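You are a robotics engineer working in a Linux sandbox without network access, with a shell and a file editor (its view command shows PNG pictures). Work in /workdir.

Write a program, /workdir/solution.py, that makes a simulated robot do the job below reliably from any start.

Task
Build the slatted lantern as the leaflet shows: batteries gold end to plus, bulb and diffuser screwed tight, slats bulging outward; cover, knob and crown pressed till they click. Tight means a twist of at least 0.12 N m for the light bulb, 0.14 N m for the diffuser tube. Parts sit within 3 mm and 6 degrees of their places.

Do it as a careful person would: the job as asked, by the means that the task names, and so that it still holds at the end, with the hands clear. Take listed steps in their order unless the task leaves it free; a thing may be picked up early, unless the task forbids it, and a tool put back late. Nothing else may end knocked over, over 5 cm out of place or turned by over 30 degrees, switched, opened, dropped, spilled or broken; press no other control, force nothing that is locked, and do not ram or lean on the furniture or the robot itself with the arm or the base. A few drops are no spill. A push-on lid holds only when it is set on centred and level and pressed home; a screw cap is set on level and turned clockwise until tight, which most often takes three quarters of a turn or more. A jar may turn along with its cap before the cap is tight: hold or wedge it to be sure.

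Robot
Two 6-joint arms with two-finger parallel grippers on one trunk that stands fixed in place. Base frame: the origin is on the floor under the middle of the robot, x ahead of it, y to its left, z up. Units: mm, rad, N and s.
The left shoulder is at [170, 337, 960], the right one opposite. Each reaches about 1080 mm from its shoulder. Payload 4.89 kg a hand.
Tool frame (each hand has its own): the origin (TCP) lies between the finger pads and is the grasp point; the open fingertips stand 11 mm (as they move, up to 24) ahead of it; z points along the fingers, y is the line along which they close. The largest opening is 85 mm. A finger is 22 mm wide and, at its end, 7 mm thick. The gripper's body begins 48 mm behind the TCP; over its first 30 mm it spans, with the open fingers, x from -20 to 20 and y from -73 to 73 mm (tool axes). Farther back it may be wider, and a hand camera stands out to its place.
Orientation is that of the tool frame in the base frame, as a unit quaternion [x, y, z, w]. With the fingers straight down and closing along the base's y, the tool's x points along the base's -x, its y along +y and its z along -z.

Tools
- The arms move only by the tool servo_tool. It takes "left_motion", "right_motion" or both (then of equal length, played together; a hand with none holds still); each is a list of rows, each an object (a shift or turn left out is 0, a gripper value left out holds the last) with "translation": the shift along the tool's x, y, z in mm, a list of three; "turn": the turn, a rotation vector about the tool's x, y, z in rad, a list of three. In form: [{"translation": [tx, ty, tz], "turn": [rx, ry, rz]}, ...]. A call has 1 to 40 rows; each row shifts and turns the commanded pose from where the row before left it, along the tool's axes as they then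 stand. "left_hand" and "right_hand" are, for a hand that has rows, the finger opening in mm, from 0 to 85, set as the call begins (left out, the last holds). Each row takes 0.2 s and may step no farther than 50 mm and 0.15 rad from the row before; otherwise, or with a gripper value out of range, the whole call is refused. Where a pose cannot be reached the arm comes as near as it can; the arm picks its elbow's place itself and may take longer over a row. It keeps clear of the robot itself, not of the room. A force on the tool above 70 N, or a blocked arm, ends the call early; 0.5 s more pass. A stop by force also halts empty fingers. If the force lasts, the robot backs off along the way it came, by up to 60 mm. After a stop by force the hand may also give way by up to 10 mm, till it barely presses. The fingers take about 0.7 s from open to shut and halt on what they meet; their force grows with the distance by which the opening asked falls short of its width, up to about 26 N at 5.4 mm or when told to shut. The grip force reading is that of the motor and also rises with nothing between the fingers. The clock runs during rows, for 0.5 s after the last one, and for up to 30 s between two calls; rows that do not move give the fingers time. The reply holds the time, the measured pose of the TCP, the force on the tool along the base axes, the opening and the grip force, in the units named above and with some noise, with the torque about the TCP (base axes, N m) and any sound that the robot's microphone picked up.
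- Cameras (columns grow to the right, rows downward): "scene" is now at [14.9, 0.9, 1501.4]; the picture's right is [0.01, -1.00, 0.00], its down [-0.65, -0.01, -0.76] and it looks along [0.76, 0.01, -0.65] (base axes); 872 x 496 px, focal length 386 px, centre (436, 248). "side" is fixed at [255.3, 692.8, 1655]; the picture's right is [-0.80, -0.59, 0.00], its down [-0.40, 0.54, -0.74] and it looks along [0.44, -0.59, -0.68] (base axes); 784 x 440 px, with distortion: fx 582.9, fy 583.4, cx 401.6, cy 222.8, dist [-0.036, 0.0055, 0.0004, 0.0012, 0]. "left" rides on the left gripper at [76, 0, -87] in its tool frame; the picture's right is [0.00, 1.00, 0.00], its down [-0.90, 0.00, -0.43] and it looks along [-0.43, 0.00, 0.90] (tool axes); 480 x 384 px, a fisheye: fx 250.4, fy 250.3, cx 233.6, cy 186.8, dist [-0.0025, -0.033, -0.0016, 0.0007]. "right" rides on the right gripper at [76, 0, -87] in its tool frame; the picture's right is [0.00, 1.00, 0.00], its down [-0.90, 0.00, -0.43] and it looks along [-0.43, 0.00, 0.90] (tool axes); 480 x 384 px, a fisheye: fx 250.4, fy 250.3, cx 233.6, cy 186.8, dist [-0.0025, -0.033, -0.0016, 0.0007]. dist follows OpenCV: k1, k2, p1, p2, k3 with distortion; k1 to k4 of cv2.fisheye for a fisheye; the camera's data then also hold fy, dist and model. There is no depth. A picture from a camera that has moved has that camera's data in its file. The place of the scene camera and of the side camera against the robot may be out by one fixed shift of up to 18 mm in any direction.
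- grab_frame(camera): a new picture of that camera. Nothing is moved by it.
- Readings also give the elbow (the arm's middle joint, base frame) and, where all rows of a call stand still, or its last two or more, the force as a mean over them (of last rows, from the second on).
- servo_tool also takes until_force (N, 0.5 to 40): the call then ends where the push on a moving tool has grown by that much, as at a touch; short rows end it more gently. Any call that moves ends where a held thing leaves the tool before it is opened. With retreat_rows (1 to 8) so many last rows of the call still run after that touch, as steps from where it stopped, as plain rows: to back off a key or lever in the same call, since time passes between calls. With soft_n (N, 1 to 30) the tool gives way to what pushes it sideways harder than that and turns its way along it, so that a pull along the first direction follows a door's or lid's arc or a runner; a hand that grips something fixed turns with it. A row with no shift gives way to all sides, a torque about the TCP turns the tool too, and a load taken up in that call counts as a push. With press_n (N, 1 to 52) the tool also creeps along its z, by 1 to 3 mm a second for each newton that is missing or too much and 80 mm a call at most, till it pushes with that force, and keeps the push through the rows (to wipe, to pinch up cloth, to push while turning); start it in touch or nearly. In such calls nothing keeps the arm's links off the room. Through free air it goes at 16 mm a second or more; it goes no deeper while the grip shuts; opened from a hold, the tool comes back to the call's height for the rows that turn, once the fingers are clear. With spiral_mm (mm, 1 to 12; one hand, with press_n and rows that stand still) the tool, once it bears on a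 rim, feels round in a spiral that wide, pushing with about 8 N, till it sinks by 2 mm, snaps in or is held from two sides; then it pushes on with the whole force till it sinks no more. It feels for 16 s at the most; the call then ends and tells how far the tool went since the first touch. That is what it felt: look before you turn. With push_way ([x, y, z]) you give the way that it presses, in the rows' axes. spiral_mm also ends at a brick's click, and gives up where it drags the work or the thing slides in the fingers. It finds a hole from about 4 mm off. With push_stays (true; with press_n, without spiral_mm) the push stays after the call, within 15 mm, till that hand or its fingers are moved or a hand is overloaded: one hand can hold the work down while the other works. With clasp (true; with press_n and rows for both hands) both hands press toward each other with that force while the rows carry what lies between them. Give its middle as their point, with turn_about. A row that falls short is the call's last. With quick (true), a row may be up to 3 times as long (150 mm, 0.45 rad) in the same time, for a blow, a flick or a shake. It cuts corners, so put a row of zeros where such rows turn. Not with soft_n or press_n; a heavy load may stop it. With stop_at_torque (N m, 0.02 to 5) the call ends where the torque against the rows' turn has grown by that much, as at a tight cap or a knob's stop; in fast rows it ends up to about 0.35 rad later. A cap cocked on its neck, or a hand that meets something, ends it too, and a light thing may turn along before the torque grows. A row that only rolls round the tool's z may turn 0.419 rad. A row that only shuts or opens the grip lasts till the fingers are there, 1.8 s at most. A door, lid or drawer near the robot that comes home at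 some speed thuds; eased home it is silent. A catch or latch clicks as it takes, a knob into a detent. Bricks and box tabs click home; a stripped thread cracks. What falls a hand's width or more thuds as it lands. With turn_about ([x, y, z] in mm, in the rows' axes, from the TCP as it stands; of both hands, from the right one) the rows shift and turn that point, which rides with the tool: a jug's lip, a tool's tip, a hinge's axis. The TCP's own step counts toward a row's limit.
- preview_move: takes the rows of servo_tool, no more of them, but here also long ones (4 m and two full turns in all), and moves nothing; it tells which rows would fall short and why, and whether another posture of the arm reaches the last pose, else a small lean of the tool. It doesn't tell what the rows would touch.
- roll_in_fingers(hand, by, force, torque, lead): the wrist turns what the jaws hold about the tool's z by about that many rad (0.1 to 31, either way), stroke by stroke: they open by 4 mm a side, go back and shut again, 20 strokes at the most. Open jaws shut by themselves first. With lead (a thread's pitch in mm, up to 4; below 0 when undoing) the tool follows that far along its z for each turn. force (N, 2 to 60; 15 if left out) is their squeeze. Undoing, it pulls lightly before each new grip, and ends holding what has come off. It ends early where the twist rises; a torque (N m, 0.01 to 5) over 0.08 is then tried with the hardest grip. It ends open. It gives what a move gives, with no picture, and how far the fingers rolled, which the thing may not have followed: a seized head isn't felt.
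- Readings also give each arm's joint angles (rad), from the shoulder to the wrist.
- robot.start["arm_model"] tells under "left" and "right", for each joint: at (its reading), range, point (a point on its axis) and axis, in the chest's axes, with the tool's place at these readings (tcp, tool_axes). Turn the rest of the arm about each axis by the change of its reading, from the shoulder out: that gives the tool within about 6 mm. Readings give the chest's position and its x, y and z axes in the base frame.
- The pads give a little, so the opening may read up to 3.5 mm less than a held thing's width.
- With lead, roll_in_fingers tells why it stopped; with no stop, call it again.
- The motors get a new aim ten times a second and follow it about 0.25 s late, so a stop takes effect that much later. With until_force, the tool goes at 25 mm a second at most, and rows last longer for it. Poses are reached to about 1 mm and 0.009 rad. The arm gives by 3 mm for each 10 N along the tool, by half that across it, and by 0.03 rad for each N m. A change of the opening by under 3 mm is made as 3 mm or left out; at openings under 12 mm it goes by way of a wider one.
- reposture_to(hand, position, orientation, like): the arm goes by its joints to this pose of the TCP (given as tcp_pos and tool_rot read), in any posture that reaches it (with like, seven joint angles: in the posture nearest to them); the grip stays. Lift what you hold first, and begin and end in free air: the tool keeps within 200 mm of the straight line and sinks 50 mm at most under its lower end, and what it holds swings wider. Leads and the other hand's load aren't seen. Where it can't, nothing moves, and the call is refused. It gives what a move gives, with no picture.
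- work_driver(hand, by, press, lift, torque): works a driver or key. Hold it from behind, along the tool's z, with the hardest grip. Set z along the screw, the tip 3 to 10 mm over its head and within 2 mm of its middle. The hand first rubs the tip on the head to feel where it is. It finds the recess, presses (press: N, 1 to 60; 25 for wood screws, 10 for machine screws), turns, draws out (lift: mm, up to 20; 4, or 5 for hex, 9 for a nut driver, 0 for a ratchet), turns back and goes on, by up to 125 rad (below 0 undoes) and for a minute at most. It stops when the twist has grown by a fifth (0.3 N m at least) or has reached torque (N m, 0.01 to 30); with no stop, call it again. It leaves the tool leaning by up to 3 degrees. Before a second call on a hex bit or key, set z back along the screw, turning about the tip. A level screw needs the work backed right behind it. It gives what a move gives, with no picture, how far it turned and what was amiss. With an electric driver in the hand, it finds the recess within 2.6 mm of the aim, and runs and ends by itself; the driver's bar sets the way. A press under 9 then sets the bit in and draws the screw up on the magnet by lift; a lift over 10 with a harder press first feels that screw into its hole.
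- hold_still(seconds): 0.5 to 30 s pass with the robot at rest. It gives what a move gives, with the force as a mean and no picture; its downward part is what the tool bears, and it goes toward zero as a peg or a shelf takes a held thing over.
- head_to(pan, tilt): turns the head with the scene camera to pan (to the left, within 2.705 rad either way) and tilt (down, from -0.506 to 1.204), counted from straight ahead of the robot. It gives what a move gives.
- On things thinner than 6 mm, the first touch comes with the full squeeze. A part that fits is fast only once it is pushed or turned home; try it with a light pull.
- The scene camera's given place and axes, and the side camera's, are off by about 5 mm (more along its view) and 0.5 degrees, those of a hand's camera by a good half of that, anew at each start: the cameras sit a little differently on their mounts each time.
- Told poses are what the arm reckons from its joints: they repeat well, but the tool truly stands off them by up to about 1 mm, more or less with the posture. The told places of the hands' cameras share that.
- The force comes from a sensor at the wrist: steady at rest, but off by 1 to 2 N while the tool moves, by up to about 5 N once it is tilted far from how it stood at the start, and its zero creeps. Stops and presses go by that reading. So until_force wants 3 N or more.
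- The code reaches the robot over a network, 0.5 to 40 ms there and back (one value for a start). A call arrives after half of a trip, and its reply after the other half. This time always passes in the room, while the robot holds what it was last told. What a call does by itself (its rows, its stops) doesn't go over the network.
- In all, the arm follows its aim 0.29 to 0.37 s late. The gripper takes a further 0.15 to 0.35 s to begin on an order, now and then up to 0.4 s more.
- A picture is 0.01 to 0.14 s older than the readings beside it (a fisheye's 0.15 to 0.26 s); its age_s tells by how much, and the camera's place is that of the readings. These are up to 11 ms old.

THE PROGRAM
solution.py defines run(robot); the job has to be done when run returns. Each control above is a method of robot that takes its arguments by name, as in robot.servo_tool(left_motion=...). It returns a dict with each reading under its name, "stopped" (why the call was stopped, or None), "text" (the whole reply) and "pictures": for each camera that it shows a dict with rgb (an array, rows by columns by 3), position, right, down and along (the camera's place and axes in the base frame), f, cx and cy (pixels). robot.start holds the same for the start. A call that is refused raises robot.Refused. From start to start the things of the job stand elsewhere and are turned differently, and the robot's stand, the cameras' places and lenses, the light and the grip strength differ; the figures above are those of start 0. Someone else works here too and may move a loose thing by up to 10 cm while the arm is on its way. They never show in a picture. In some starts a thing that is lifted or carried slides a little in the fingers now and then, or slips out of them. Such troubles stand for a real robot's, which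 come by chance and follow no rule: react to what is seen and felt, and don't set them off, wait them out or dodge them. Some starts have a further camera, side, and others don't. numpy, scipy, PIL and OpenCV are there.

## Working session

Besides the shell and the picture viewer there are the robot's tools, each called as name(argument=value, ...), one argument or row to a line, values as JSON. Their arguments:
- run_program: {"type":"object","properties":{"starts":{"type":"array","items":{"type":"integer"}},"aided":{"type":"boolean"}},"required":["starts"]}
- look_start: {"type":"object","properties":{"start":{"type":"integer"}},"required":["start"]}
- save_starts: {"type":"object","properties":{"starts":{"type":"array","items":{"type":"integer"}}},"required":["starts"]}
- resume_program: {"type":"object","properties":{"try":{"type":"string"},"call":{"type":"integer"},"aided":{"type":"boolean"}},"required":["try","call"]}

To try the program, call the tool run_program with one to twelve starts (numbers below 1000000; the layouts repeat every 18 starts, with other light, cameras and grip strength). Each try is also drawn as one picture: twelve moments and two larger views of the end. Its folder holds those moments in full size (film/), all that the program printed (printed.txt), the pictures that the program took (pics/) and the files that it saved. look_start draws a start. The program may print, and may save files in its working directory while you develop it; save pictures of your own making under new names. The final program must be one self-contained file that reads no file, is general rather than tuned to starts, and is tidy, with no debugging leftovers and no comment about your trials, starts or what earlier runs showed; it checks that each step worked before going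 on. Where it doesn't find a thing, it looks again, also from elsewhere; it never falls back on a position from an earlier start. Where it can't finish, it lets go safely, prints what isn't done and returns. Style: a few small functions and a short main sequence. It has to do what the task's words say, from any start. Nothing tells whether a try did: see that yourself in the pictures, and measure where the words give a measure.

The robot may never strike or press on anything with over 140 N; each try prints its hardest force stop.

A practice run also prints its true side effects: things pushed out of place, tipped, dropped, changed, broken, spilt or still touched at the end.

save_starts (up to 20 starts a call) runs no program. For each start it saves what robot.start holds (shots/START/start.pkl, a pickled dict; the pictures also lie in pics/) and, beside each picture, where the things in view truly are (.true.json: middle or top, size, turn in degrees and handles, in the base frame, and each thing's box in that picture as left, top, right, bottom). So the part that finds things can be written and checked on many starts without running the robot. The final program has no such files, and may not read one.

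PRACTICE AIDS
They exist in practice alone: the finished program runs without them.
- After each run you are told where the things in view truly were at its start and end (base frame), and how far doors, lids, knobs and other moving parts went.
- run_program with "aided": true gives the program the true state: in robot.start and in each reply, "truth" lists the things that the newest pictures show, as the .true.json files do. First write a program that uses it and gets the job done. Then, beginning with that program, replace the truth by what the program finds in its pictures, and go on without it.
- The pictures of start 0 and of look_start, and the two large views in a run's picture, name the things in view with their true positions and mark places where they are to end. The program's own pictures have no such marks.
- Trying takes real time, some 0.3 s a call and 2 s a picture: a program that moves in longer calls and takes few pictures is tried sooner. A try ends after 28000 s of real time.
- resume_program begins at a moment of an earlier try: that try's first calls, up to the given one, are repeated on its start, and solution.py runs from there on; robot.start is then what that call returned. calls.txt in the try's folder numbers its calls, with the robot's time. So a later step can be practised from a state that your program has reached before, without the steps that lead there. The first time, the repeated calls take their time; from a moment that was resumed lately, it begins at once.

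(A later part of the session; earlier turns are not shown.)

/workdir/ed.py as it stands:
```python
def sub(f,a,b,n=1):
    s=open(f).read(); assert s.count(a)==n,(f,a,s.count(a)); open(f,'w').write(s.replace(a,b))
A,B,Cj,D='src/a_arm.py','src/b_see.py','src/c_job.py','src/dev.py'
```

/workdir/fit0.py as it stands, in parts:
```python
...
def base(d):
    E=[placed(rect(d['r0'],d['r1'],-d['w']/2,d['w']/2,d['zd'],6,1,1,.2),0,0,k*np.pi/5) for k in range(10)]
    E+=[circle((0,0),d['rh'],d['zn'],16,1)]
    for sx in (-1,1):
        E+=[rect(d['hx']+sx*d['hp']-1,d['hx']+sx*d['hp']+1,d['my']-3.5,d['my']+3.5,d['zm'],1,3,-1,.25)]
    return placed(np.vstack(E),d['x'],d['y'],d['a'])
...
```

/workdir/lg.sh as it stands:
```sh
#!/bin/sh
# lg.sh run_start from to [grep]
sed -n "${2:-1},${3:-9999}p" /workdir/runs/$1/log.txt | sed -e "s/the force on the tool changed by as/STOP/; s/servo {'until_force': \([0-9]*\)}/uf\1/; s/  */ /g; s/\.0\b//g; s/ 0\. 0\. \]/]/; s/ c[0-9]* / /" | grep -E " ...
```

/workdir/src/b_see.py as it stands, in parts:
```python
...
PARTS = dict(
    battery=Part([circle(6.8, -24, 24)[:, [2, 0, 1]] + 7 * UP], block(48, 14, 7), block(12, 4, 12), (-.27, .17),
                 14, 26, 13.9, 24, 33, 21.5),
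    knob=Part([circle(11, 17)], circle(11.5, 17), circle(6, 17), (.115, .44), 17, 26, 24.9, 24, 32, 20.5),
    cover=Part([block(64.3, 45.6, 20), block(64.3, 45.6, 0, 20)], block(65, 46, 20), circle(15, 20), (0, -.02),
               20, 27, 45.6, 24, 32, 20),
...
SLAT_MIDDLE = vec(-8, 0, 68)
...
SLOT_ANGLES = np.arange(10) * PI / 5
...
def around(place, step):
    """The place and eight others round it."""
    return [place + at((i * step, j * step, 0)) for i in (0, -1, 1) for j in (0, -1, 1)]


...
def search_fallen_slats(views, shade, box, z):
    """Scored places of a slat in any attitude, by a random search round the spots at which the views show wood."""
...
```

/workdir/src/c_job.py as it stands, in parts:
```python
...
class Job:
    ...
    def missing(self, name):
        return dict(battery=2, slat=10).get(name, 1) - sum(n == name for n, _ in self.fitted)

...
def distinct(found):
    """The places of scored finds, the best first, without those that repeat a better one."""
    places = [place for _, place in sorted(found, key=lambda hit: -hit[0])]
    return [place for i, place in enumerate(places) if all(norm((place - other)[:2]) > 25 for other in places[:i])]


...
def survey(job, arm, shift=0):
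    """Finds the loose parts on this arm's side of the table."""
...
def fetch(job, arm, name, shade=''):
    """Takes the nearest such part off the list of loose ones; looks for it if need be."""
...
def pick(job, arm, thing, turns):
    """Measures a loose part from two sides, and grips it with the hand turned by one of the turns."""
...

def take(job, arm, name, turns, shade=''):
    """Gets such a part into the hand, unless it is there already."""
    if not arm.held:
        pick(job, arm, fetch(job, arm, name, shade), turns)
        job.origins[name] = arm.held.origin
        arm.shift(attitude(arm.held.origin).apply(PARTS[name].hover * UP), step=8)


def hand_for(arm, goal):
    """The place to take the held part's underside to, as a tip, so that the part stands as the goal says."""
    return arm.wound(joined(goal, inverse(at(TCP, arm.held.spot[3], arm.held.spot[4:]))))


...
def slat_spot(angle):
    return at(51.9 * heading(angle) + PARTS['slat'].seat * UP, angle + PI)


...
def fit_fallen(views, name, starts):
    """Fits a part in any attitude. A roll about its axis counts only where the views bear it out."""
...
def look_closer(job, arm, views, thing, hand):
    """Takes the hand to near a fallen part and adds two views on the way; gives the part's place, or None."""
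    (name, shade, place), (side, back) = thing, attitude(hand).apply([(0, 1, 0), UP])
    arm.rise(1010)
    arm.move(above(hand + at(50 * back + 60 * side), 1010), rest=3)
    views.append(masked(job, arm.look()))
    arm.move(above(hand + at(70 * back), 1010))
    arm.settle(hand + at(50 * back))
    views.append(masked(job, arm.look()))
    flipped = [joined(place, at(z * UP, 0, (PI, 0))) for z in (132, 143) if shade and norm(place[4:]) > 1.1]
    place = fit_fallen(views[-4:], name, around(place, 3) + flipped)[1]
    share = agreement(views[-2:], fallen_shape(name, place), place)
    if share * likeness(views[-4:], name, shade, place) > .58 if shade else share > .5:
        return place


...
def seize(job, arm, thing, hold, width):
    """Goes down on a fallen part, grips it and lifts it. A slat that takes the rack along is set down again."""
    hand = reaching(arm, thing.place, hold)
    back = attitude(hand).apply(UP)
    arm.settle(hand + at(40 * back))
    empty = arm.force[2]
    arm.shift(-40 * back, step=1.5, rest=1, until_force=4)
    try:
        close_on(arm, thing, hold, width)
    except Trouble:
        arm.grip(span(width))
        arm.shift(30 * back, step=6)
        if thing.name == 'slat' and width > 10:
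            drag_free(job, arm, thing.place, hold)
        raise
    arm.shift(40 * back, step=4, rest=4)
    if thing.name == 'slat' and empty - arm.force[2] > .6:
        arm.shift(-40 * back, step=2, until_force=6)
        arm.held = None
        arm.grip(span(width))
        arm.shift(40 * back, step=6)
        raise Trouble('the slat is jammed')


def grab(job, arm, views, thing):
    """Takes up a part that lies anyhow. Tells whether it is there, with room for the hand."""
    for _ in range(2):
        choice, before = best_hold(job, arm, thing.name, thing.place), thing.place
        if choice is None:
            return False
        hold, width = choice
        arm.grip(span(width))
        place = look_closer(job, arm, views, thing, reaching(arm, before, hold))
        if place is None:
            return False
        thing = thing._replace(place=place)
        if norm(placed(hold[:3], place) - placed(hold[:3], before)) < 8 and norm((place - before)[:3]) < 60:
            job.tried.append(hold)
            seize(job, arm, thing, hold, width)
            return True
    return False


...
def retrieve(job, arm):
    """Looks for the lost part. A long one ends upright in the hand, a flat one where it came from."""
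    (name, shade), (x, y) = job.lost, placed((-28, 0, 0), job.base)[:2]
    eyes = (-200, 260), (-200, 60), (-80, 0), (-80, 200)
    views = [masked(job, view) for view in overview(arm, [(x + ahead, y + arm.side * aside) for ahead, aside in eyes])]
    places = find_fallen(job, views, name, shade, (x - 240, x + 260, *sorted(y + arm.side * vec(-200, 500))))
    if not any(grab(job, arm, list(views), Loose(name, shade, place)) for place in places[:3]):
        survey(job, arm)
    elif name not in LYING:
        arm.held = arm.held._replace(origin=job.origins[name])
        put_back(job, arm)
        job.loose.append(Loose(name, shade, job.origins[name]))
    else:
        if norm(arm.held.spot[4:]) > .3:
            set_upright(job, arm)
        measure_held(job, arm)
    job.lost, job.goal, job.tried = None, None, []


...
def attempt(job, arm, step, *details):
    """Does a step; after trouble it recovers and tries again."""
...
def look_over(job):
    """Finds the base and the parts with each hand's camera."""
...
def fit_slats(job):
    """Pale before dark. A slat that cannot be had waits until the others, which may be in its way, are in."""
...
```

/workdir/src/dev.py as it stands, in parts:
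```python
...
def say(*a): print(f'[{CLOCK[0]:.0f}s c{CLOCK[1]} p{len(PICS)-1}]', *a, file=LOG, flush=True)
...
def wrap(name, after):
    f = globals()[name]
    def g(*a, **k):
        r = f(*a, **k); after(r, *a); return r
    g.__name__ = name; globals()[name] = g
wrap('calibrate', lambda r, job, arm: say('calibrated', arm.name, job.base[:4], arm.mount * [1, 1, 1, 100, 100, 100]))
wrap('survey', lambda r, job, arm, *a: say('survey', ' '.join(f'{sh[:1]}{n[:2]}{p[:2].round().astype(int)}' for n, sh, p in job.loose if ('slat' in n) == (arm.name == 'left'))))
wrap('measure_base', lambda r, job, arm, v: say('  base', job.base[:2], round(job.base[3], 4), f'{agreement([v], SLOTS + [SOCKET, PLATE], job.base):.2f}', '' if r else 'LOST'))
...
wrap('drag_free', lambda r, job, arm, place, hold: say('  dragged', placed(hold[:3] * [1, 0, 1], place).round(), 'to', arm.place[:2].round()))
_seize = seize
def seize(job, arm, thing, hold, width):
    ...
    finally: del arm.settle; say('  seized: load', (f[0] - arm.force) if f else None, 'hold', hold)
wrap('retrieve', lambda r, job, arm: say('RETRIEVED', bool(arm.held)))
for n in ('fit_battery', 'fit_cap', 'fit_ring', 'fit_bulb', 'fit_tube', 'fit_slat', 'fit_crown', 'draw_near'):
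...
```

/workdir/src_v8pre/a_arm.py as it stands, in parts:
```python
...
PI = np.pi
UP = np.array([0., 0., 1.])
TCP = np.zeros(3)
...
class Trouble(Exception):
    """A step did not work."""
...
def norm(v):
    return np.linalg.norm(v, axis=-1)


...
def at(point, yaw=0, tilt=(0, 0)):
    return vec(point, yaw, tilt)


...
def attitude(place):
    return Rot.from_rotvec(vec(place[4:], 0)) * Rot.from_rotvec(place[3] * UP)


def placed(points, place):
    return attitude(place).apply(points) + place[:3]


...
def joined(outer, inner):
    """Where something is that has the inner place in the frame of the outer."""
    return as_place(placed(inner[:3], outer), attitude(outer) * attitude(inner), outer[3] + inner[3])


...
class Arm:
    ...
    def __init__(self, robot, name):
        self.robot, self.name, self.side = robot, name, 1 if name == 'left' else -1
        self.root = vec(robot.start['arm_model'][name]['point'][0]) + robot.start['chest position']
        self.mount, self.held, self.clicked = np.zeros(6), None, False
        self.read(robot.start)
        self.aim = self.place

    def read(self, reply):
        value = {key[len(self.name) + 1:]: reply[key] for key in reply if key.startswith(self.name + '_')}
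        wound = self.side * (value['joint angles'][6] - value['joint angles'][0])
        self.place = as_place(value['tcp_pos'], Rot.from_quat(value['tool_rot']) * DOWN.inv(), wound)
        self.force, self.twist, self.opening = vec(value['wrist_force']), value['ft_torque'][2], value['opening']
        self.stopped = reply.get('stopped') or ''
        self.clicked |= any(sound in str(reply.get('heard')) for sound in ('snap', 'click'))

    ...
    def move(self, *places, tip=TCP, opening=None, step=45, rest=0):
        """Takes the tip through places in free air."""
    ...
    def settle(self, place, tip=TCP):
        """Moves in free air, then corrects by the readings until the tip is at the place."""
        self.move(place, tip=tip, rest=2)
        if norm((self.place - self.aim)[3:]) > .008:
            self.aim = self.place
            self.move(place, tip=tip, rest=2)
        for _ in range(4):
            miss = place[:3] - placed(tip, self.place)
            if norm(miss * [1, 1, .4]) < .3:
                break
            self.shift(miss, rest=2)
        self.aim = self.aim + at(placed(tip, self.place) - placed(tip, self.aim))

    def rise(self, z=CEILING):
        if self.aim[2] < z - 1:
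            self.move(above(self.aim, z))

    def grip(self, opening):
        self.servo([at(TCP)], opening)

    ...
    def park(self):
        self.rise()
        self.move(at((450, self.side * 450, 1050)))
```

```bash
cd /workdir && f() { ./lg.sh 030_start$1 1 9999 'DROPPED|guess|closer|close l|seized|!!|RETR|dragged|force on|left the tool|part slat.*t[3-9]' | awk '/guess/{if(g++)next} !/guess/{g=0} {print}' | grep -vE "slipped|hold \[ 0. 0. 129.\].*\[ 6[34]|seized" | sed 's/ off \[.*\] w/ w/' | cut -c1-125; }; echo == 75; f 75 | head -42; echo == 76; f 76 | sed -n 6,40p; echo == 79; f 79 | head -44
```

```text
== 75
[453s p39] DROPPED pale off [-16. -38. 25.] from [934. 373.]
[502s p48] RETRIEVED False
[528s p57] !! fit_slat: the slat is not to be seen
[548s p63] guess 0.89 0.79 [788. 342. 769.] tilt 100 true [789, 342, 768] y5 t100
[583s p65] closer [-0. -0. 1.] L 0.92 0.86
[597s p65] close left hold [10. -0. 80.] w 5 4.8 hand [775.8 340.9 787.8 0.1 -0. -0.2]
[609s p65] !! fit_slat: the slat is jammed
[629s p71] guess 0.81 0.8 [789. 342. 766.] tilt 82 true [789, 342, 768] y5 t100
[662s p73] closer [ 3. -0. 4.] L 0.86 0.73
[677s p73] close left hold [-11. 0. 124.] w 4.8 4.8 hand [738.2 338. 774.5 0.1 0.1 -0.5]
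[683s p73] servo {} [721. 334.6 882.8] F [0. 0.3 0.3] Tz -0.01 w 0 the held thing left the tool; the co thud 
[703s p79] guess 0.9 0.99 [744. 363. 751.] tilt 98 true [744, 363, 750] y-73 t98
[730s p81] closer [ 1. -0. 1.] L 0.99 0.86
[745s p81] close left hold [-10. -10. 66.] w 31 32.1 hand [747.8 363.8 764.9 0.3 0. -0.1]
[840s p85] RETRIEVED True
[930s p89] DROPPED dark off [-10. -3. 25.] from [927. 196.]
[952s p95] guess 0.81 0.99 [768. 207. 756.] tilt 103 true [770, 207, 754] y68 t99
[989s p97] closer [ 1. 0. -2.] L 0.98 0.83
[1003s p97] close left hold [-10. 10. 80.] w 30.9 31.5 hand [757.4 212.2 774. 2.8 -0.1 -0.2]
[1101s p101] RETRIEVED True
[1350s p113] DROPPED dark off [ 28. -45. 25.] from [832. 330.]
[1371s p119] guess 0.91 0.98 [724. 325. 746.] tilt 98 true [724, 325, 747] y-77 t98
[1402s p121] closer [ 0. -0. 1.] L 0.98 0.85
[1417s p121] close left hold [-10. -10. 66.] w 31 32.1 hand [728. 325.4 765. 0.2 0. -0.1]
[1507s p125] RETRIEVED True
[1600s p129] DROPPED dark off [ 23. -19. 25.] from [834. 374.]
[1622s p135] guess 0.7 0.92 [988. 357. 750.] tilt 102 true [972, 346, 769] y-2 t99
[1654s p137] closer NONE
[1672s p139] closer NONE
[1685s p142] RETRIEVED False
[1710s p151] !! fit_slat: the slat is not to be seen
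[1728s p157] guess 0.72 0.84 [974. 359. 754.] tilt 82 true [972, 346, 769] y-2 t99
[1757s p159] closer NONE
[1774s p161] closer NONE
[1784s p164] RETRIEVED False
[1809s p173] !! fit_slat: the slat is not to be seen
[1827s p179] guess 0.66 0.91 [987. 357. 751.] tilt 102 true [972, 346, 769] y-2 t99
[1853s p181] closer NONE
[1869s p183] closer NONE
[1882s p186] RETRIEVED False
[1906s p195] !! fit_slat: the slat is not to be seen
[1925s p201] guess 0.89 0.75 [970. 343. 770.] tilt 100 true [972, 346, 769] y-2 t99
== 76
[553s p47] DROPPED pale off [-11. -5. 25.] from [890. 284.]
[573s p53] guess 0.87 0.97 [808. 309. 765.] tilt 88 true [807, 307, 760] y-92 t90
[599s p56] RETRIEVED False
[609s p58] part slat [890.1 327.02 744.25 -0.02 -0.08] 0.90 true [879, 333, 815] y180 t5
[694s p68] part slat [790.55 326.41 744.25 -0.02 -0.1 ] 0.88 true [779, 334, 815] y180 t5
[776s p74] !! fit_slat: the slat is not where it was seen
[796s p80] !! fit_slat: the slat is not where it was seen
[822s p87] !! fit_slat: the slat is not where it was seen
[860s p99] !! fit_slat: the slat is not where it was seen
[903s p112] !! fit_slat: the slat is not where it was seen
[937s p121] !! fit_slat: the slat is not to be seen
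[955s p127] guess 0.83 0.98 [774. 145. 757.] tilt 96 true [772, 144, 757] y35 t96
[990s p129] closer [-2. -2. -2.] L 0.98 0.78
[997s p129] close left hold [-9. 10. 25.] w 27.6 36.4 hand [795.7 107.5 795.2 2.2 -0.1 -0.1]
[1014s p129] dragged [798. 105. 763.] to [821. 107.]
[1014s p129] !! fit_slat: the fingers met something on the way to the slat
[1035s p135] guess 0.8 0.98 [775. 143. 757.] tilt 96 true [775, 142, 757] y35 t97
[1069s p137] closer [-0. -0. 0.] L 0.98 0.77
[1080s p137] close left hold [-9. 10. 25.] w 27.6 36.4 hand [798.9 107.9 794.7 2.2 -0.1 -0.1]
[1098s p137] dragged [800. 105. 762.] to [787. 85.]
[1098s p137] !! fit_slat: the fingers met something on the way to the slat
[1118s p143] guess 0.83 0.98 [762. 129. 758.] tilt 97 true [763, 128, 757] y38 t96
[1147s p145] closer [ 1. 0. -2.] L 0.98 0.76
[1155s p145] close left hold [ -8. 10. 110.] w 26.7 0 hand [735.2 159.3 777.8 2.2 -0.1 -0.1]
[1169s p145] dragged [737. 157. 754.] to [735. 136.]
[1169s p145] !! fit_slat: the fingers did not close on the slat
[1192s p151] guess 0.83 0.98 [767. 52. 777.] tilt 85 true [767, 52, 774] y-28 t83
[1224s p153] closer [-0. -0. 0.] L 0.98 0.87
[1233s p153] close left hold [-10. -10. 66.] w 31 31.8 hand [771. 57.7 796.3 -2.1 -0.1 0. ]
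[1322s p157] RETRIEVED True
[3977s p173] !! fit_slat: the slat does not go onto its mount
[4034s p182] !! fit_slat: the slat is not to be seen
[4051s p188] guess 0.76 0.98 [782. 143. 747.] tilt 85 true [784, 143, 742] y53 t90
[4074s p190] closer [118. -83. 2.] L 0.85 0.87
[4092s p192] closer [-0. 0. 0.] L 0.98 0.74
== 79
[201s p27] DROPPED pale off [ 0. -35. 25.] from [766. 292.]
[221s p33] guess 0.89 0.98 [647. 297. 743.] tilt 99 true [648, 297, 743] y-73 t100
[256s p35] closer [-1. -1. 4.] L 0.98 0.85
[270s p35] close left hold [-10. -10. 66.] w 31 31.9 hand [648.7 297.1 765.2 -2.8 0.1 -0.2]
[355s p39] RETRIEVED True
[684s p55] DROPPED dark off [6. 0. 0.] from [866. 205.]
[703s p61] guess 0.88 0.99 [812. 177. 754.] tilt 84 true [812, 177, 753] y102 t86
[728s p64] RETRIEVED False
[734s p66] part slat [765.93 248.51 744.34 -0.03 0.08] 0.70 true [756, 243, 815] y-180 t5
[1089s p89] !! fit_slat: the slat is not to be seen
[1106s p95] guess 0.87 0.99 [812. 177. 753.] tilt 84 true [812, 177, 752] y101 t87
[1139s p97] closer [-0. 0. 3.] L 0.99 0.77
[1146s p97] close left hold [-10. 10. 54.] w 30.9 38.9 hand [828.9 190.1 775.8 -3. -0.4 0. ]
[1163s p97] dragged [829. 180. 753.] to [805. 188.]
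[1163s p97] !! fit_slat: the fingers met something on the way to the slat
[1185s p103] guess 0.85 0.99 [801. 175. 754.] tilt 84 true [801, 175, 752] y100 t87
[1211s p105] closer [ 0. 0. -0.] L 0.93 0.75
[1219s p105] close left hold [-10. 10. 54.] w 30.9 39.3 hand [819.2 190.3 775.9 0.2 -0.5 0. ]
[1236s p105] dragged [819. 177. 751.] to [795. 186.]
[1236s p105] !! fit_slat: the fingers met something on the way to the slat
[1254s p111] guess 0.85 0.99 [790. 172. 753.] tilt 84 true [790, 172, 752] y98 t87
[1288s p113] closer [137. 19. -6.] L 0.89 0.68
[1304s p115] closer [-2. 4. 3.] L 0.81 0.73
[1313s p118] RETRIEVED False
[1337s p127] !! fit_slat: the slat is not to be seen
[1355s p133] guess 0.83 0.99 [790. 172. 754.] tilt 84 true [790, 172, 752] y98 t87
[1385s p135] closer [140. 16. -12.] L 0.95 0.71
[1399s p137] closer [-0. -2. -3.] L 0.81 0.79
[1408s p137] close left hold [-10. 10. 66.] w 31 38 hand [801.5 175.1 800.5 0.1 -0. 0.1]
[1424s p137] dragged [796. 173. 754.] to [774. 173.]
[1424s p137] !! fit_slat: the fingers met something on the way to the slat
[1456s p147] !! fit_slat: the slat is not where it was seen
[1498s p162] !! fit_slat: the slat is not where it was seen
[1537s p176] !! fit_slat: the slat is not to be seen
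[1554s p182] guess 0.84 0.97 [789. 172. 753.] tilt 84 true [788, 172, 752] y98 t87
[1586s p184] closer [-0. 0. 2.] L 0.98 0.77
[1599s p184] close left hold [-10. 10. 54.] w 30.9 32.3 hand [805.9 178. 772.1 -3. -0.2 0. ]
[1694s p188] RETRIEVED True
```

```bash
cd /workdir && python3 - <<'E'
from ed import *
sub(A,"""        self.aim = self.aim + at(placed(tip, self.place) - placed(tip, self.aim))
""","""        self.aim, self.tare = self.aim + at(placed(tip, self.place) - placed(tip, self.aim)), self.force[2]
""")
sub(A,"self.mount, self.held, self.clicked = np.zeros(6), None, False","self.mount, self.held, self.clicked, self.tare = np.zeros(6), None, False, 0")
sub(Cj,'''def take(job, arm, name, turns, shade=''):''','''def lift_out(arm, by):
    """Lifts the part just gripped. A slat that leans in a pocket is set straight first, or it would jam there."""
    name, _, origin, spot = arm.held
    if name == 'slat' and .02 < norm(origin[4:]) < .15:
        arm.held = arm.held._replace(origin=at(origin[:3], origin[3]))
        arm.move(hand_for(arm, at(placed(spot[:3], arm.aim), origin[3])), tip=spot[:3], rest=1)
    arm.shift(by, step=6, rest=3)
    if name == 'slat' and arm.tare - arm.force[2] > 1.5:
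        arm.shift(-by, step=2, until_force=8)
        arm.held = None
        arm.grip(arm.opening + 14)
        arm.shift(by, step=6)
        raise Trouble('the slat takes the rack along')


def take(job, arm, name, turns, shade=''):''')
sub(Cj,"        arm.shift(attitude(arm.held.origin).apply(PARTS[name].hover * UP), step=8)\n","        lift_out(arm, PARTS[name].hover * UP)\n")
sub(Cj,'''    """Goes down on a fallen part, grips it and lifts it. A slat that takes the rack along is set down again."""''','''    """Goes down on a fallen part, grips it and lifts it."""''')
sub(Cj,"    empty = arm.force[2]\n","")
s=open(Cj).read(); a=s.index("    arm.shift(40 * back, step=4, rest=4)"); b=s.index("def grab(")
open(Cj,'w').write(s[:a]+"    lift_out(arm, 40 * (UP if thing.name == 'slat' and width < 10 else back))\n\n\n"+s[b:])
sub(Cj,"eyes = (-200, 260), (-200, 60), (-80, 0), (-80, 200)","eyes = (-200, 260), (-200, 60), (-80, 0), (-60, 380), (-80, 200)")
sub(Cj,'''    flipped = [joined(place, at(z * UP, 0, (PI, 0))) for z in (132, 143) if shade and norm(place[4:]) > 1.1]
    place = fit_fallen(views[-4:], name, around(place, 3) + flipped)[1]
''','''    starts = around(place, 3)
    if shade and norm(place[4:]) > .15:
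        x, y, _ = placed(SLAT_MIDDLE, place)
        found = search_fallen_slats(views[-4:], shade, (x - 60, x + 60, y - 60, y + 60), job.base[2])
        starts += [start for start in distinct(found)[:3]]
        starts += [joined(start, at(z * UP, 0, (PI, 0))) for start in (place, starts[9]) for z in (132, 143)
                   if norm(start[4:]) > 1.1]
    place = fit_fallen(views[-4:], name, starts)[1]
''')
sub(Cj,"starts += [start for start in distinct(found)[:3]]","starts += distinct(found)[:3]")
s=open(D).read(); a=s.index("_seize = seize"); b=s.index("wrap('retrieve'")
s=s[:a]+"""_lift = lift_out
def lift_out(arm, by):
    h = arm.held; _shift = arm.shift; f = []
    def shift(*a, **k): _shift(*a, **k); f.append(round(arm.tare - arm.force[2], 1))
    arm.shift = shift
    try: _lift(arm, by)
    finally: del arm.shift; say('  lifted', h.name, 'lean', h.origin[4:], 'load', f[:1])
"""+s[b:]
s=s.replace("f'{sh[:1]}{n[:2]}","f'{str(sh)[:1]}{n[:2]}")
open(D,'w').write(s)
E
cat > src/expF.py <<'E'

# ---- practice only: slats are made to lean in their pockets
def build(job):
    r = np.random.default_rng(int(job.robot.start['pictures']['left']['rgb'].sum())); right, left = job.right, job.left
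    look_over(job)
    attempt(job, right, draw_near, [(right, at(228 * UP))] + [(left, slat_spot(a) + at(169 * UP)) for a in SLOT_ANGLES])
    right.park()
    def pry(shade):
        thing = fetch(job, left, 'slat', shade); pick(job, left, thing, [0]); h = left.held; start = left.aim
        left.move(hand_for(left, h.origin + at(TCP, 0, (r.choice([-.115, .115]), 0))), tip=h.spot[:3], rest=2)
        for k in range(4): left.shift(10 * UP, step=5, rest=4); say('PRY', len(job.loose), k, round(left.tare - left.force[2], 1), left.force)
        left.shift(-40 * UP, step=2, until_force=8); left.move(start); left.held = None; left.grip(20); left.rise(); survey(job, left)
    pry('pale')
    _fit = fit_slat
    def fit_slat2(job, shade, angle):
        if job.missing('slat') == 2: pry(shade)
        thing = fetch(job, left, 'slat', shade); pick(job, left, thing, [0]); h = left.held
        left.move(hand_for(left, h.origin + at(TCP, 0, (r.choice([-.07, .07]), 0))), tip=h.spot[:3], rest=2)
        left.held = None; left.grip(24); left.rise(); survey(job, left)
        _fit(job, shade, angle)
    globals()['fit_slat'] = fit_slat2
    fit_slats(job); left.park()
E
./mk.sh expF; awk 'length>120' src/[abc]_*.py; grep -n "distinct(found)\[:3\]" -B5 -A6 src/c_job.py
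```

```text
767-    views.append(masked(job, arm.look()))
768-    starts = around(place, 3)
769-    if shade and norm(place[4:]) > .15:
770-        x, y, _ = placed(SLAT_MIDDLE, place)
771-        found = search_fallen_slats(views[-4:], shade, (x - 60, x + 60, y - 60, y + 60), job.base[2])
772:        starts += distinct(found)[:3]
773-        starts += [joined(start, at(z * UP, 0, (PI, 0))) for start in (place, starts[9]) for z in (132, 143)
774-                   if norm(start[4:]) > 1.1]
775-    place = fit_fallen(views[-4:], name, starts)[1]
776-    share = agreement(views[-2:], fallen_shape(name, place), place)
777-    if share * likeness(views[-4:], name, shade, place) > .58 if shade else share > .5:
778-        return place
```

run_program(
  starts=[76,78],
  aided=true,
)

```text
start 76: the program ran to its end; ended at 1337 s after 1105 calls; force stops 0; side effects: none; picture: runs/031_start76/film.png
truly, at the start (base frame, mm): lantern base middle [844.0, 10.0, 773.0], turned -86.0 degrees; pale slat middle [879.0, 327.0, 816.0], turned 180.0 degrees; dark slat middle [879.0, 197.0, 816.0], turned -180.0 degrees; pale slat middle [879.0, 285.0, 816.0], turned -180.0 degrees; dark slat middle [879.0, 153.0, 816.0], turned -180.0 degrees; pale slat middle [879.0, 241.0, 816.0], turned -180.0 degrees; dark slat middle [779.0, 327.0, 816.0], turned 180.0 degrees; pale slat middle [779.0, 239.0, 816.0], turned 180.0 degrees; dark slat middle [779.0, 285.0, 816.0], turned -180.0 degrees; pale slat middle [779.0, 153.0, 816.0], turned -180.0 degrees; dark slat middle [779.0, 195.0, 816.0], turned 180.0 degrees; reflector ring middle [795.0, -188.0, 750.0], turned -90.0 degrees; lantern battery middle [782.0, -372.0, 751.0], turned -90.0 degrees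; lantern battery middle [732.0, -372.0, 751.0], turned -90.0 degrees; battery cover middle [772.0, -278.0, 754.0], turned 146.0 degrees; dimmer knob middle [732.0, -188.0, 752.0], turned -90.0 degrees
truly, at the end (base frame, mm): lantern base middle [760.0, 12.0, 773.0], turned -89.0 degrees; pale slat middle [880.0, 324.0, 815.0], turned -180.0 degrees; dark slat middle [880.0, 192.0, 815.0], turned -180.0 degrees; pale slat middle [880.0, 280.0, 815.0], turned -180.0 degrees; dark slat middle [880.0, 148.0, 815.0], turned -180.0 degrees; pale slat middle [880.0, 236.0, 815.0], turned -180.0 degrees; dark slat middle [780.0, 324.0, 815.0], turned -180.0 degrees; pale slat middle [780.0, 247.0, 815.0], turned -180.0 degrees; dark slat middle [780.0, 280.0, 815.0], turned -180.0 degrees; pale slat middle [851.0, 12.0, 832.0], turned 1.0 degrees; dark slat middle [780.0, 192.0, 815.0], turned -180.0 degrees; reflector ring middle [795.0, -188.0, 750.0], turned -90.0 degrees; lantern battery middle [782.0, -372.0, 751.0], turned -90.0 degrees; lantern battery middle [732.0, -372.0, 751.0], turned -90.0 degrees; battery cover middle [772.0, -278.0, 754.0], turned 146.0 degrees; dimmer knob middle [732.0, -188.0, 752.0], turned -90.0 degrees
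fit_slat2: the slat takes the rack along
fit_slat2: the fingers met something on the way to the slat
fit_slat2: the fingers met something on the way to the slat
fit_slat2: the fingers met something on the way to the slat
fit_slat2: the fingers met something on the way to the slat
fit_slat2: the fingers met something on the way to the slat
fit_slat2: the fingers met something on the way to the slat
fit_slat2: the fingers met something on the way to the slat
fit_slat2: the fingers met something on the way to the slat
fit_slat2: the fingers met something on the way to the slat
fit_slat2: the fingers met something on the way to the slat
fit_slat2: the fingers met something on the way to the slat
fit_slat2: the fingers met something on the way to the slat
fit_slat2: the fingers met something on the way to the slat
fit_slat2: the fingers met something on the way to the slat
fit_slat2: the fingers met something on the way to the slat
fit_slat2: the fingers met something on the way to the slat
fit_slat2: the fingers met something on the way to the slat
fit_slat2: the fingers met something on the way to the slat
fit_slat2: the fingers met something on the way to the slat
fit_slat2: the fingers met something on the way to the slat
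fit_slat2: the fingers met something on the way to the slat
fit_slat2: the fingers met something on the way to the slat
fit_slat2: the fingers met something on the way to the slat
fit_slat2: the fingers met something on the way to the slat
fit_slat2: the fingers met something on the way to the slat
fit_slat2: the fingers met something on the way to the slat
fit_slat2: the fingers met something on the way to the slat
fit_slat2: the fingers met something on the way to the slat
fit_slat2: the fingers met something on the way to the slat
Not done: fit_slat2 did not work. Missing: ['battery', 'knob', 'cover', 'ring', 'bulb', 'tube', 'crown', 'slat']

start 78: the program ran to its end; ended at 2916 s after 1756 calls; force stops 0; side effects: sl slat on the floor; picture: runs/031_start78/film.png
truly, at the start (base frame, mm): lantern base middle [875.0, 3.0, 773.0], turned -86.0 degrees; pale slat middle [909.0, 329.0, 816.0], turned 175.0 degrees; dark slat middle [899.0, 200.0, 816.0], turned 176.0 degrees; pale slat middle [906.0, 288.0, 816.0], turned 176.0 degrees; dark slat middle [896.0, 157.0, 816.0], turned 176.0 degrees; pale slat middle [903.0, 244.0, 816.0], turned 176.0 degrees; dark slat middle [810.0, 337.0, 816.0], turned 175.0 degrees; pale slat middle [803.0, 250.0, 816.0], turned 175.0 degrees; dark slat middle [806.0, 296.0, 816.0], turned 176.0 degrees; pale slat middle [796.0, 164.0, 816.0], turned 176.0 degrees; dark slat middle [799.0, 206.0, 816.0], turned 175.0 degrees; reflector ring middle [843.0, -180.0, 750.0], turned -90.0 degrees; lantern battery middle [829.0, -364.0, 751.0], turned -90.0 degrees; lantern battery middle [779.0, -364.0, 751.0], turned -90.0 degrees; battery cover middle [785.0, -268.0, 754.0], turned -90.0 degrees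; dimmer knob middle [780.0, -180.0, 752.0], turned -90.0 degrees
truly, at the end (base frame, mm): lantern base middle [757.0, 7.0, 772.0], turned -90.0 degrees; pale slat middle [733.0, 42.0, 830.0], turned 144.0 degrees; dark slat middle [764.0, 66.0, 830.0], turned 108.0 degrees; pale slat middle [802.0, -54.0, 831.0], turned -72.0 degrees; dark slat middle [834.0, 45.0, 831.0], turned 36.0 degrees; pale slat middle [802.0, 67.0, 831.0], turned 72.0 degrees; dark slat middle [722.0, 7.0, 830.0], turned 180.0 degrees; pale slat middle [847.0, 6.0, 832.0], turned 0.0 degrees; dark slat middle [765.0, -53.0, 830.0], turned -108.0 degrees; pale slat middle [640.0, 189.0, 2.0], turned 130.0 degrees; dark slat middle [834.0, -32.0, 831.0], turned -36.0 degrees; reflector ring middle [843.0, -180.0, 750.0], turned -90.0 degrees; lantern battery middle [829.0, -364.0, 751.0], turned -90.0 degrees; lantern battery middle [779.0, -364.0, 751.0], turned -90.0 degrees; battery cover middle [785.0, -268.0, 754.0], turned -90.0 degrees; dimmer knob middle [780.0, -180.0, 752.0], turned -90.0 degrees
fit_slat2: the slat is not to be seen
fit_slat2: the slat is not to be seen
fit_slat2: the slat is not to be seen
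fit_slat2: the slat is not to be seen
fit_slat2: the slat is not to be seen
fit_slat2: the slat is not to be seen
fit_slat2: the slat is not to be seen
fit_slat2: the slat is not to be seen
fit_slat2: the slat is not to be seen
fit_slat2: the slat is not to be seen
fit_slat2: the slat is not to be seen
fit_slat2: the slat is not to be seen
fit_slat2: the slat is not to be seen
fit_slat2: the slat is not to be seen
fit_slat2: the slat is not to be seen
fit_slat2: the slat is not to be seen
fit_slat2: the slat is not to be seen
fit_slat2: the slat is not to be seen
fit_slat2: the slat is not to be seen
fit_slat2: the slat is not to be seen
fit_slat2: the slat is not to be seen
fit_slat2: the slat is not to be seen
Not done: fit_slat2 did not work. Missing: ['battery', 'knob', 'cover', 'ring', 'bulb', 'tube', 'crown', 'slat']
```

```bash
cd /workdir; ./lg.sh 031_start76 1 9999 'PRY|part|lifted|!!|DONE|survey' | head -36 | cut -c1-175; echo; ./lg.sh 031_start78 1 9999 'PRY|lifted|!!|DONE|thud' | grep -v "not to be seen" | head -50 | cut -c1-140
```

```text
[33s p9] survey psl[889 329] psl[790 241] psl[890 285] psl[791 153] psl[890 241] dsl[791 196] dsl[789 329] dsl[790 285] dsl[890 197] dsl[891 153]
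[67s p19] survey ba[ 783 -371] ba[ 732 -371] kn[ 732 -188] co[ 772 -277] ri[ 795 -187] bu[ 862 -187] tu[ 936 -191] cr[ 898 -341]
[89s p21] DONE draw_near
[104s p23] part slat [789.96 151.23 744.96 -0.02 -0.03] 0.83 true [779, 153, 816] y-180 t1
[118s p23] PRY 17 0 -0.4 [-0.2 0.9 -0.1]
[120s p23] PRY 17 1 -0.3 [-0.2 -0.1 -0.2]
[122s p23] PRY 17 2 0.1 [ 0.1 -0.2 -0.6]
[124s p23] PRY 17 3 0.2 [ 0.6 0. -0.7]
[139s p26] survey psl[790 240] psl[791 153] psl[891 241] psl[890 330] dsl[791 196] dsl[891 197] psl[890 286] dsl[891 153] dsl[790 329] dsl[790 286]
[150s p28] part slat [790.71 152.06 744.67 -0.03 -0. ] 0.80 true [779, 152, 815] y179 t0
[171s p31] survey psl[790 240] psl[891 242] psl[890 330] dsl[791 197] psl[792 152] psl[890 286] dsl[892 197] dsl[892 152] dsl[790 329] dsl[791 285]
[184s p33] part slat [791.26 152.53 744.67 -0.01 0.08] 0.83 true [780, 146, 815] y180 t5
[198s p33] lifted slat lean [0.08 0. ] load [np.float64(0.2)]
[255s p35] DONE fit_slat pale 0
[269s p37] part slat [791.98 240.83 744.67 -0.01 -0. ] 0.82 true [780, 241, 815] y-180 t0
[290s p40] survey psl[792 243] psl[892 243] psl[891 331] dsl[792 197] dsl[892 199] dsl[893 154] psl[891 287] dsl[791 330]
[300s p42] part slat [792.39 241.42 744.67 -0.01 0.08] 0.81 true [781, 235, 815] y-180 t5
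[317s p42] lifted slat lean [0.08 0. ] load [np.float64(1.6)]
[317s p42] !! fit_slat2: the slat takes the rack along
[332s p47] survey psl[791 242] psl[892 242] psl[891 331] dsl[792 197] psl[891 286] dsl[892 198] dsl[892 154] dsl[791 330] dsl[792 285]
[344s p49] part slat [791.63 241.68 744.67 -0.01 -0. ] 0.88 true [780, 242, 815] y180 t0
[365s p52] survey psl[791 240] psl[891 331] psl[891 243] dsl[792 198] dsl[892 155] dsl[892 198] psl[891 287] dsl[791 331] dsl[791 285]
[373s p54] part slat [791.74 240.5 744.67 -0. -0.09] 0.92 true [780, 247, 815] y-180 t5
[381s p54] !! fit_slat2: the fingers met something on the way to the slat
[396s p59] survey psl[791 241] psl[892 243] psl[891 331] dsl[792 198] dsl[893 198] psl[891 287] dsl[893 154] dsl[791 330] dsl[791 285]
[407s p61] part slat [792.07 240.76 744.67 -0. -0.09] 0.90 true [780, 247, 815] y-180 t5
[415s p61] !! fit_slat2: the fingers met something on the way to the slat
[430s p66] survey psl[891 243] psl[791 243] psl[890 331] dsl[792 198] dsl[892 198] psl[891 287] dsl[893 154] dsl[791 331] dsl[791 287]
[438s p68] part slat [792.12 240.24 744.67 -0.02 -0.09] 0.88 true [780, 247, 815] y-180 t5
[446s p68] !! fit_slat2: the fingers met something on the way to the slat
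[461s p73] survey psl[791 245] psl[892 242] psl[891 331] dsl[792 198] dsl[892 198] psl[891 286] dsl[893 154] dsl[791 330] dsl[792 285]
[472s p75] part slat [791.61 240.94 744.67 -0.02 -0.09] 0.90 true [780, 247, 815] y-180 t5
[479s p75] !! fit_slat2: the fingers met something on the way to the slat
[495s p80] survey psl[791 246] psl[891 243] psl[890 331] dsl[792 197] dsl[892 198] dsl[892 154] psl[891 287] dsl[790 331] dsl[791 286]
[506s p82] part slat [791.9 240.9 744.67 -0. -0.09] 0.91 true [780, 247, 815] y-180 t5
[513s p82] !! fit_slat2: the fingers met something on the way to the slat

[91s p21] DONE draw_near
[115s p23] PRY 17 0 3.4 [-0.4 0.1 -3.2]
[117s p23] PRY 17 1 3.3 [-0.3 0. -3.1]
[119s p23] PRY 17 2 3.2 [ 0.3 -0.3 -3. ]
[121s p23] PRY 17 3 3.3 [ 0.3 0.4 -3.1]
[129s p23] servo {} [807.4 165.1 964.4] F [ 0.4 0. -0.3] Tz 0.01 w 20.2 thud 
[191s p33] lifted slat lean [0.05 0. ] load [np.float64(0.5)]
[251s p35] DONE fit_slat pale 0
[311s p42] lifted slat lean [-0.07 0. ] load [np.float64(1)]
[367s p44] DONE fit_slat pale 1.2566370614359172
[423s p51] lifted slat lean [-0.03 0. ] load [np.float64(1.3)]
[484s p53] DONE fit_slat pale 5.026548245743669
[545s p60] lifted slat lean [-0.09 0. ] load [np.float64(0.6)]
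[611s p62] DONE fit_slat pale 2.5132741228718345
[1380s p249] lifted slat lean [0.01 0. ] load [np.float64(1.4)]
[1436s p251] DONE fit_slat dark 0.6283185307179586
[1498s p258] lifted slat lean [0.08 0. ] load [np.float64(0.7)]
[1557s p260] DONE fit_slat dark 5.654866776461628
[1608s p267] lifted slat lean [0.09 0. ] load [np.float64(0.7)]
[1682s p269] DONE fit_slat dark 1.8849555921538759
[1874s p308] lifted slat lean [0.04 0. ] load [np.float64(1.1)]
[1935s p310] DONE fit_slat dark 4.39822971502571
[2064s p339] PRY 8 0 3 [-0.7 0.7 -3.3]
[2066s p339] PRY 8 1 3.6 [-0.7 0.4 -3.9]
[2068s p339] PRY 8 2 3.9 [-0.9 0. -4.2]
[2070s p339] PRY 8 3 3.8 [-0.7 0.2 -4.1]
[2157s p355] lifted slat lean [0.04 0. ] load [np.float64(1.4)]
[2219s p357] DONE fit_slat dark 3.141592653589793
[2911s p539] !! Not done: fit_slat2 did not work. Missing: ['battery', 'knob', 'cover', 'ring', 'bulb', 'tube', 'crown', 'slat']
```

```bash
cd /workdir; ls; wc -l src/*.py; cat mk.sh; cat ed.py
```

```text
D1.pkl
D2.pkl
D2L.pkl
D3.pkl
D3L.pkl
FS.pkl
NR021.pkl
S.pkl
__pycache__
c49.pkl
cam.py
cases.py
e1.py
ed.py
ev.py
exp0.py
exp1.py
final_v6.py
fit0.py
lay.py
lg.sh
lib0.py
mk.sh
o0.txt
o1.txt
o2.txt
off.py
pics
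rp.py
run.py
runs
sA.pkl
sB.pkl
shots
slatcases.pkl
solution.py
src
src_v1
src_v2
src_v3
src_v4
src_v5
src_v6
src_v7
src_v7pre
src_v8pre
start0
t1.py
t10.py
t11.py
t12.py
t13.py
t14.py
t15.py
t16.py
t17.py
t18.py
t19.py
t2.py
t20.py
t21.py
t22.py
t23.py
t24.py
t25.py
t26.py
t27.py
t28.py
t29.py
t3.py
t30.py
t31.py
t32.py
t33.py
t34.py
t35.py
t36.py
t37.py
t38.py
t39.py
t4.py
t40.py
t41.py
t42.py
t43.py
t44.py
t45.py
t46.py
t47.py
t48.py
t49.py
t5.py
t6.py
t7.py
t8.py
t9.py
tmp.png
truthdump.py
v
v.png
v2.png
v824.pkl
v831.pkl
  199 src/a_arm.py
  328 src/b_see.py
  991 src/c_job.py
   82 src/dev.py
   16 src/drop.py
   35 src/expA.py
   37 src/expB.py
   38 src/expC.py
   26 src/expD.py
   28 src/expE.py
   22 src/expF.py
 1802 total
#!/bin/sh
# mk.sh [final | extra files in src]
cd /workdir; cat src/a_arm.py src/b_see.py src/c_job.py > solution.py
[ "$1" = final ] || { cat src/dev.py >> solution.py; for f in "$@"; do cat src/$f.py >> solution.py; done; }
python3 -m py_compile solution.py
def sub(f,a,b,n=1):
    s=open(f).read(); assert s.count(a)==n,(f,a,s.count(a)); open(f,'w').write(s.replace(a,b))
A,B,Cj,D='src/a_arm.py','src/b_see.py','src/c_job.py','src/dev.py'
```

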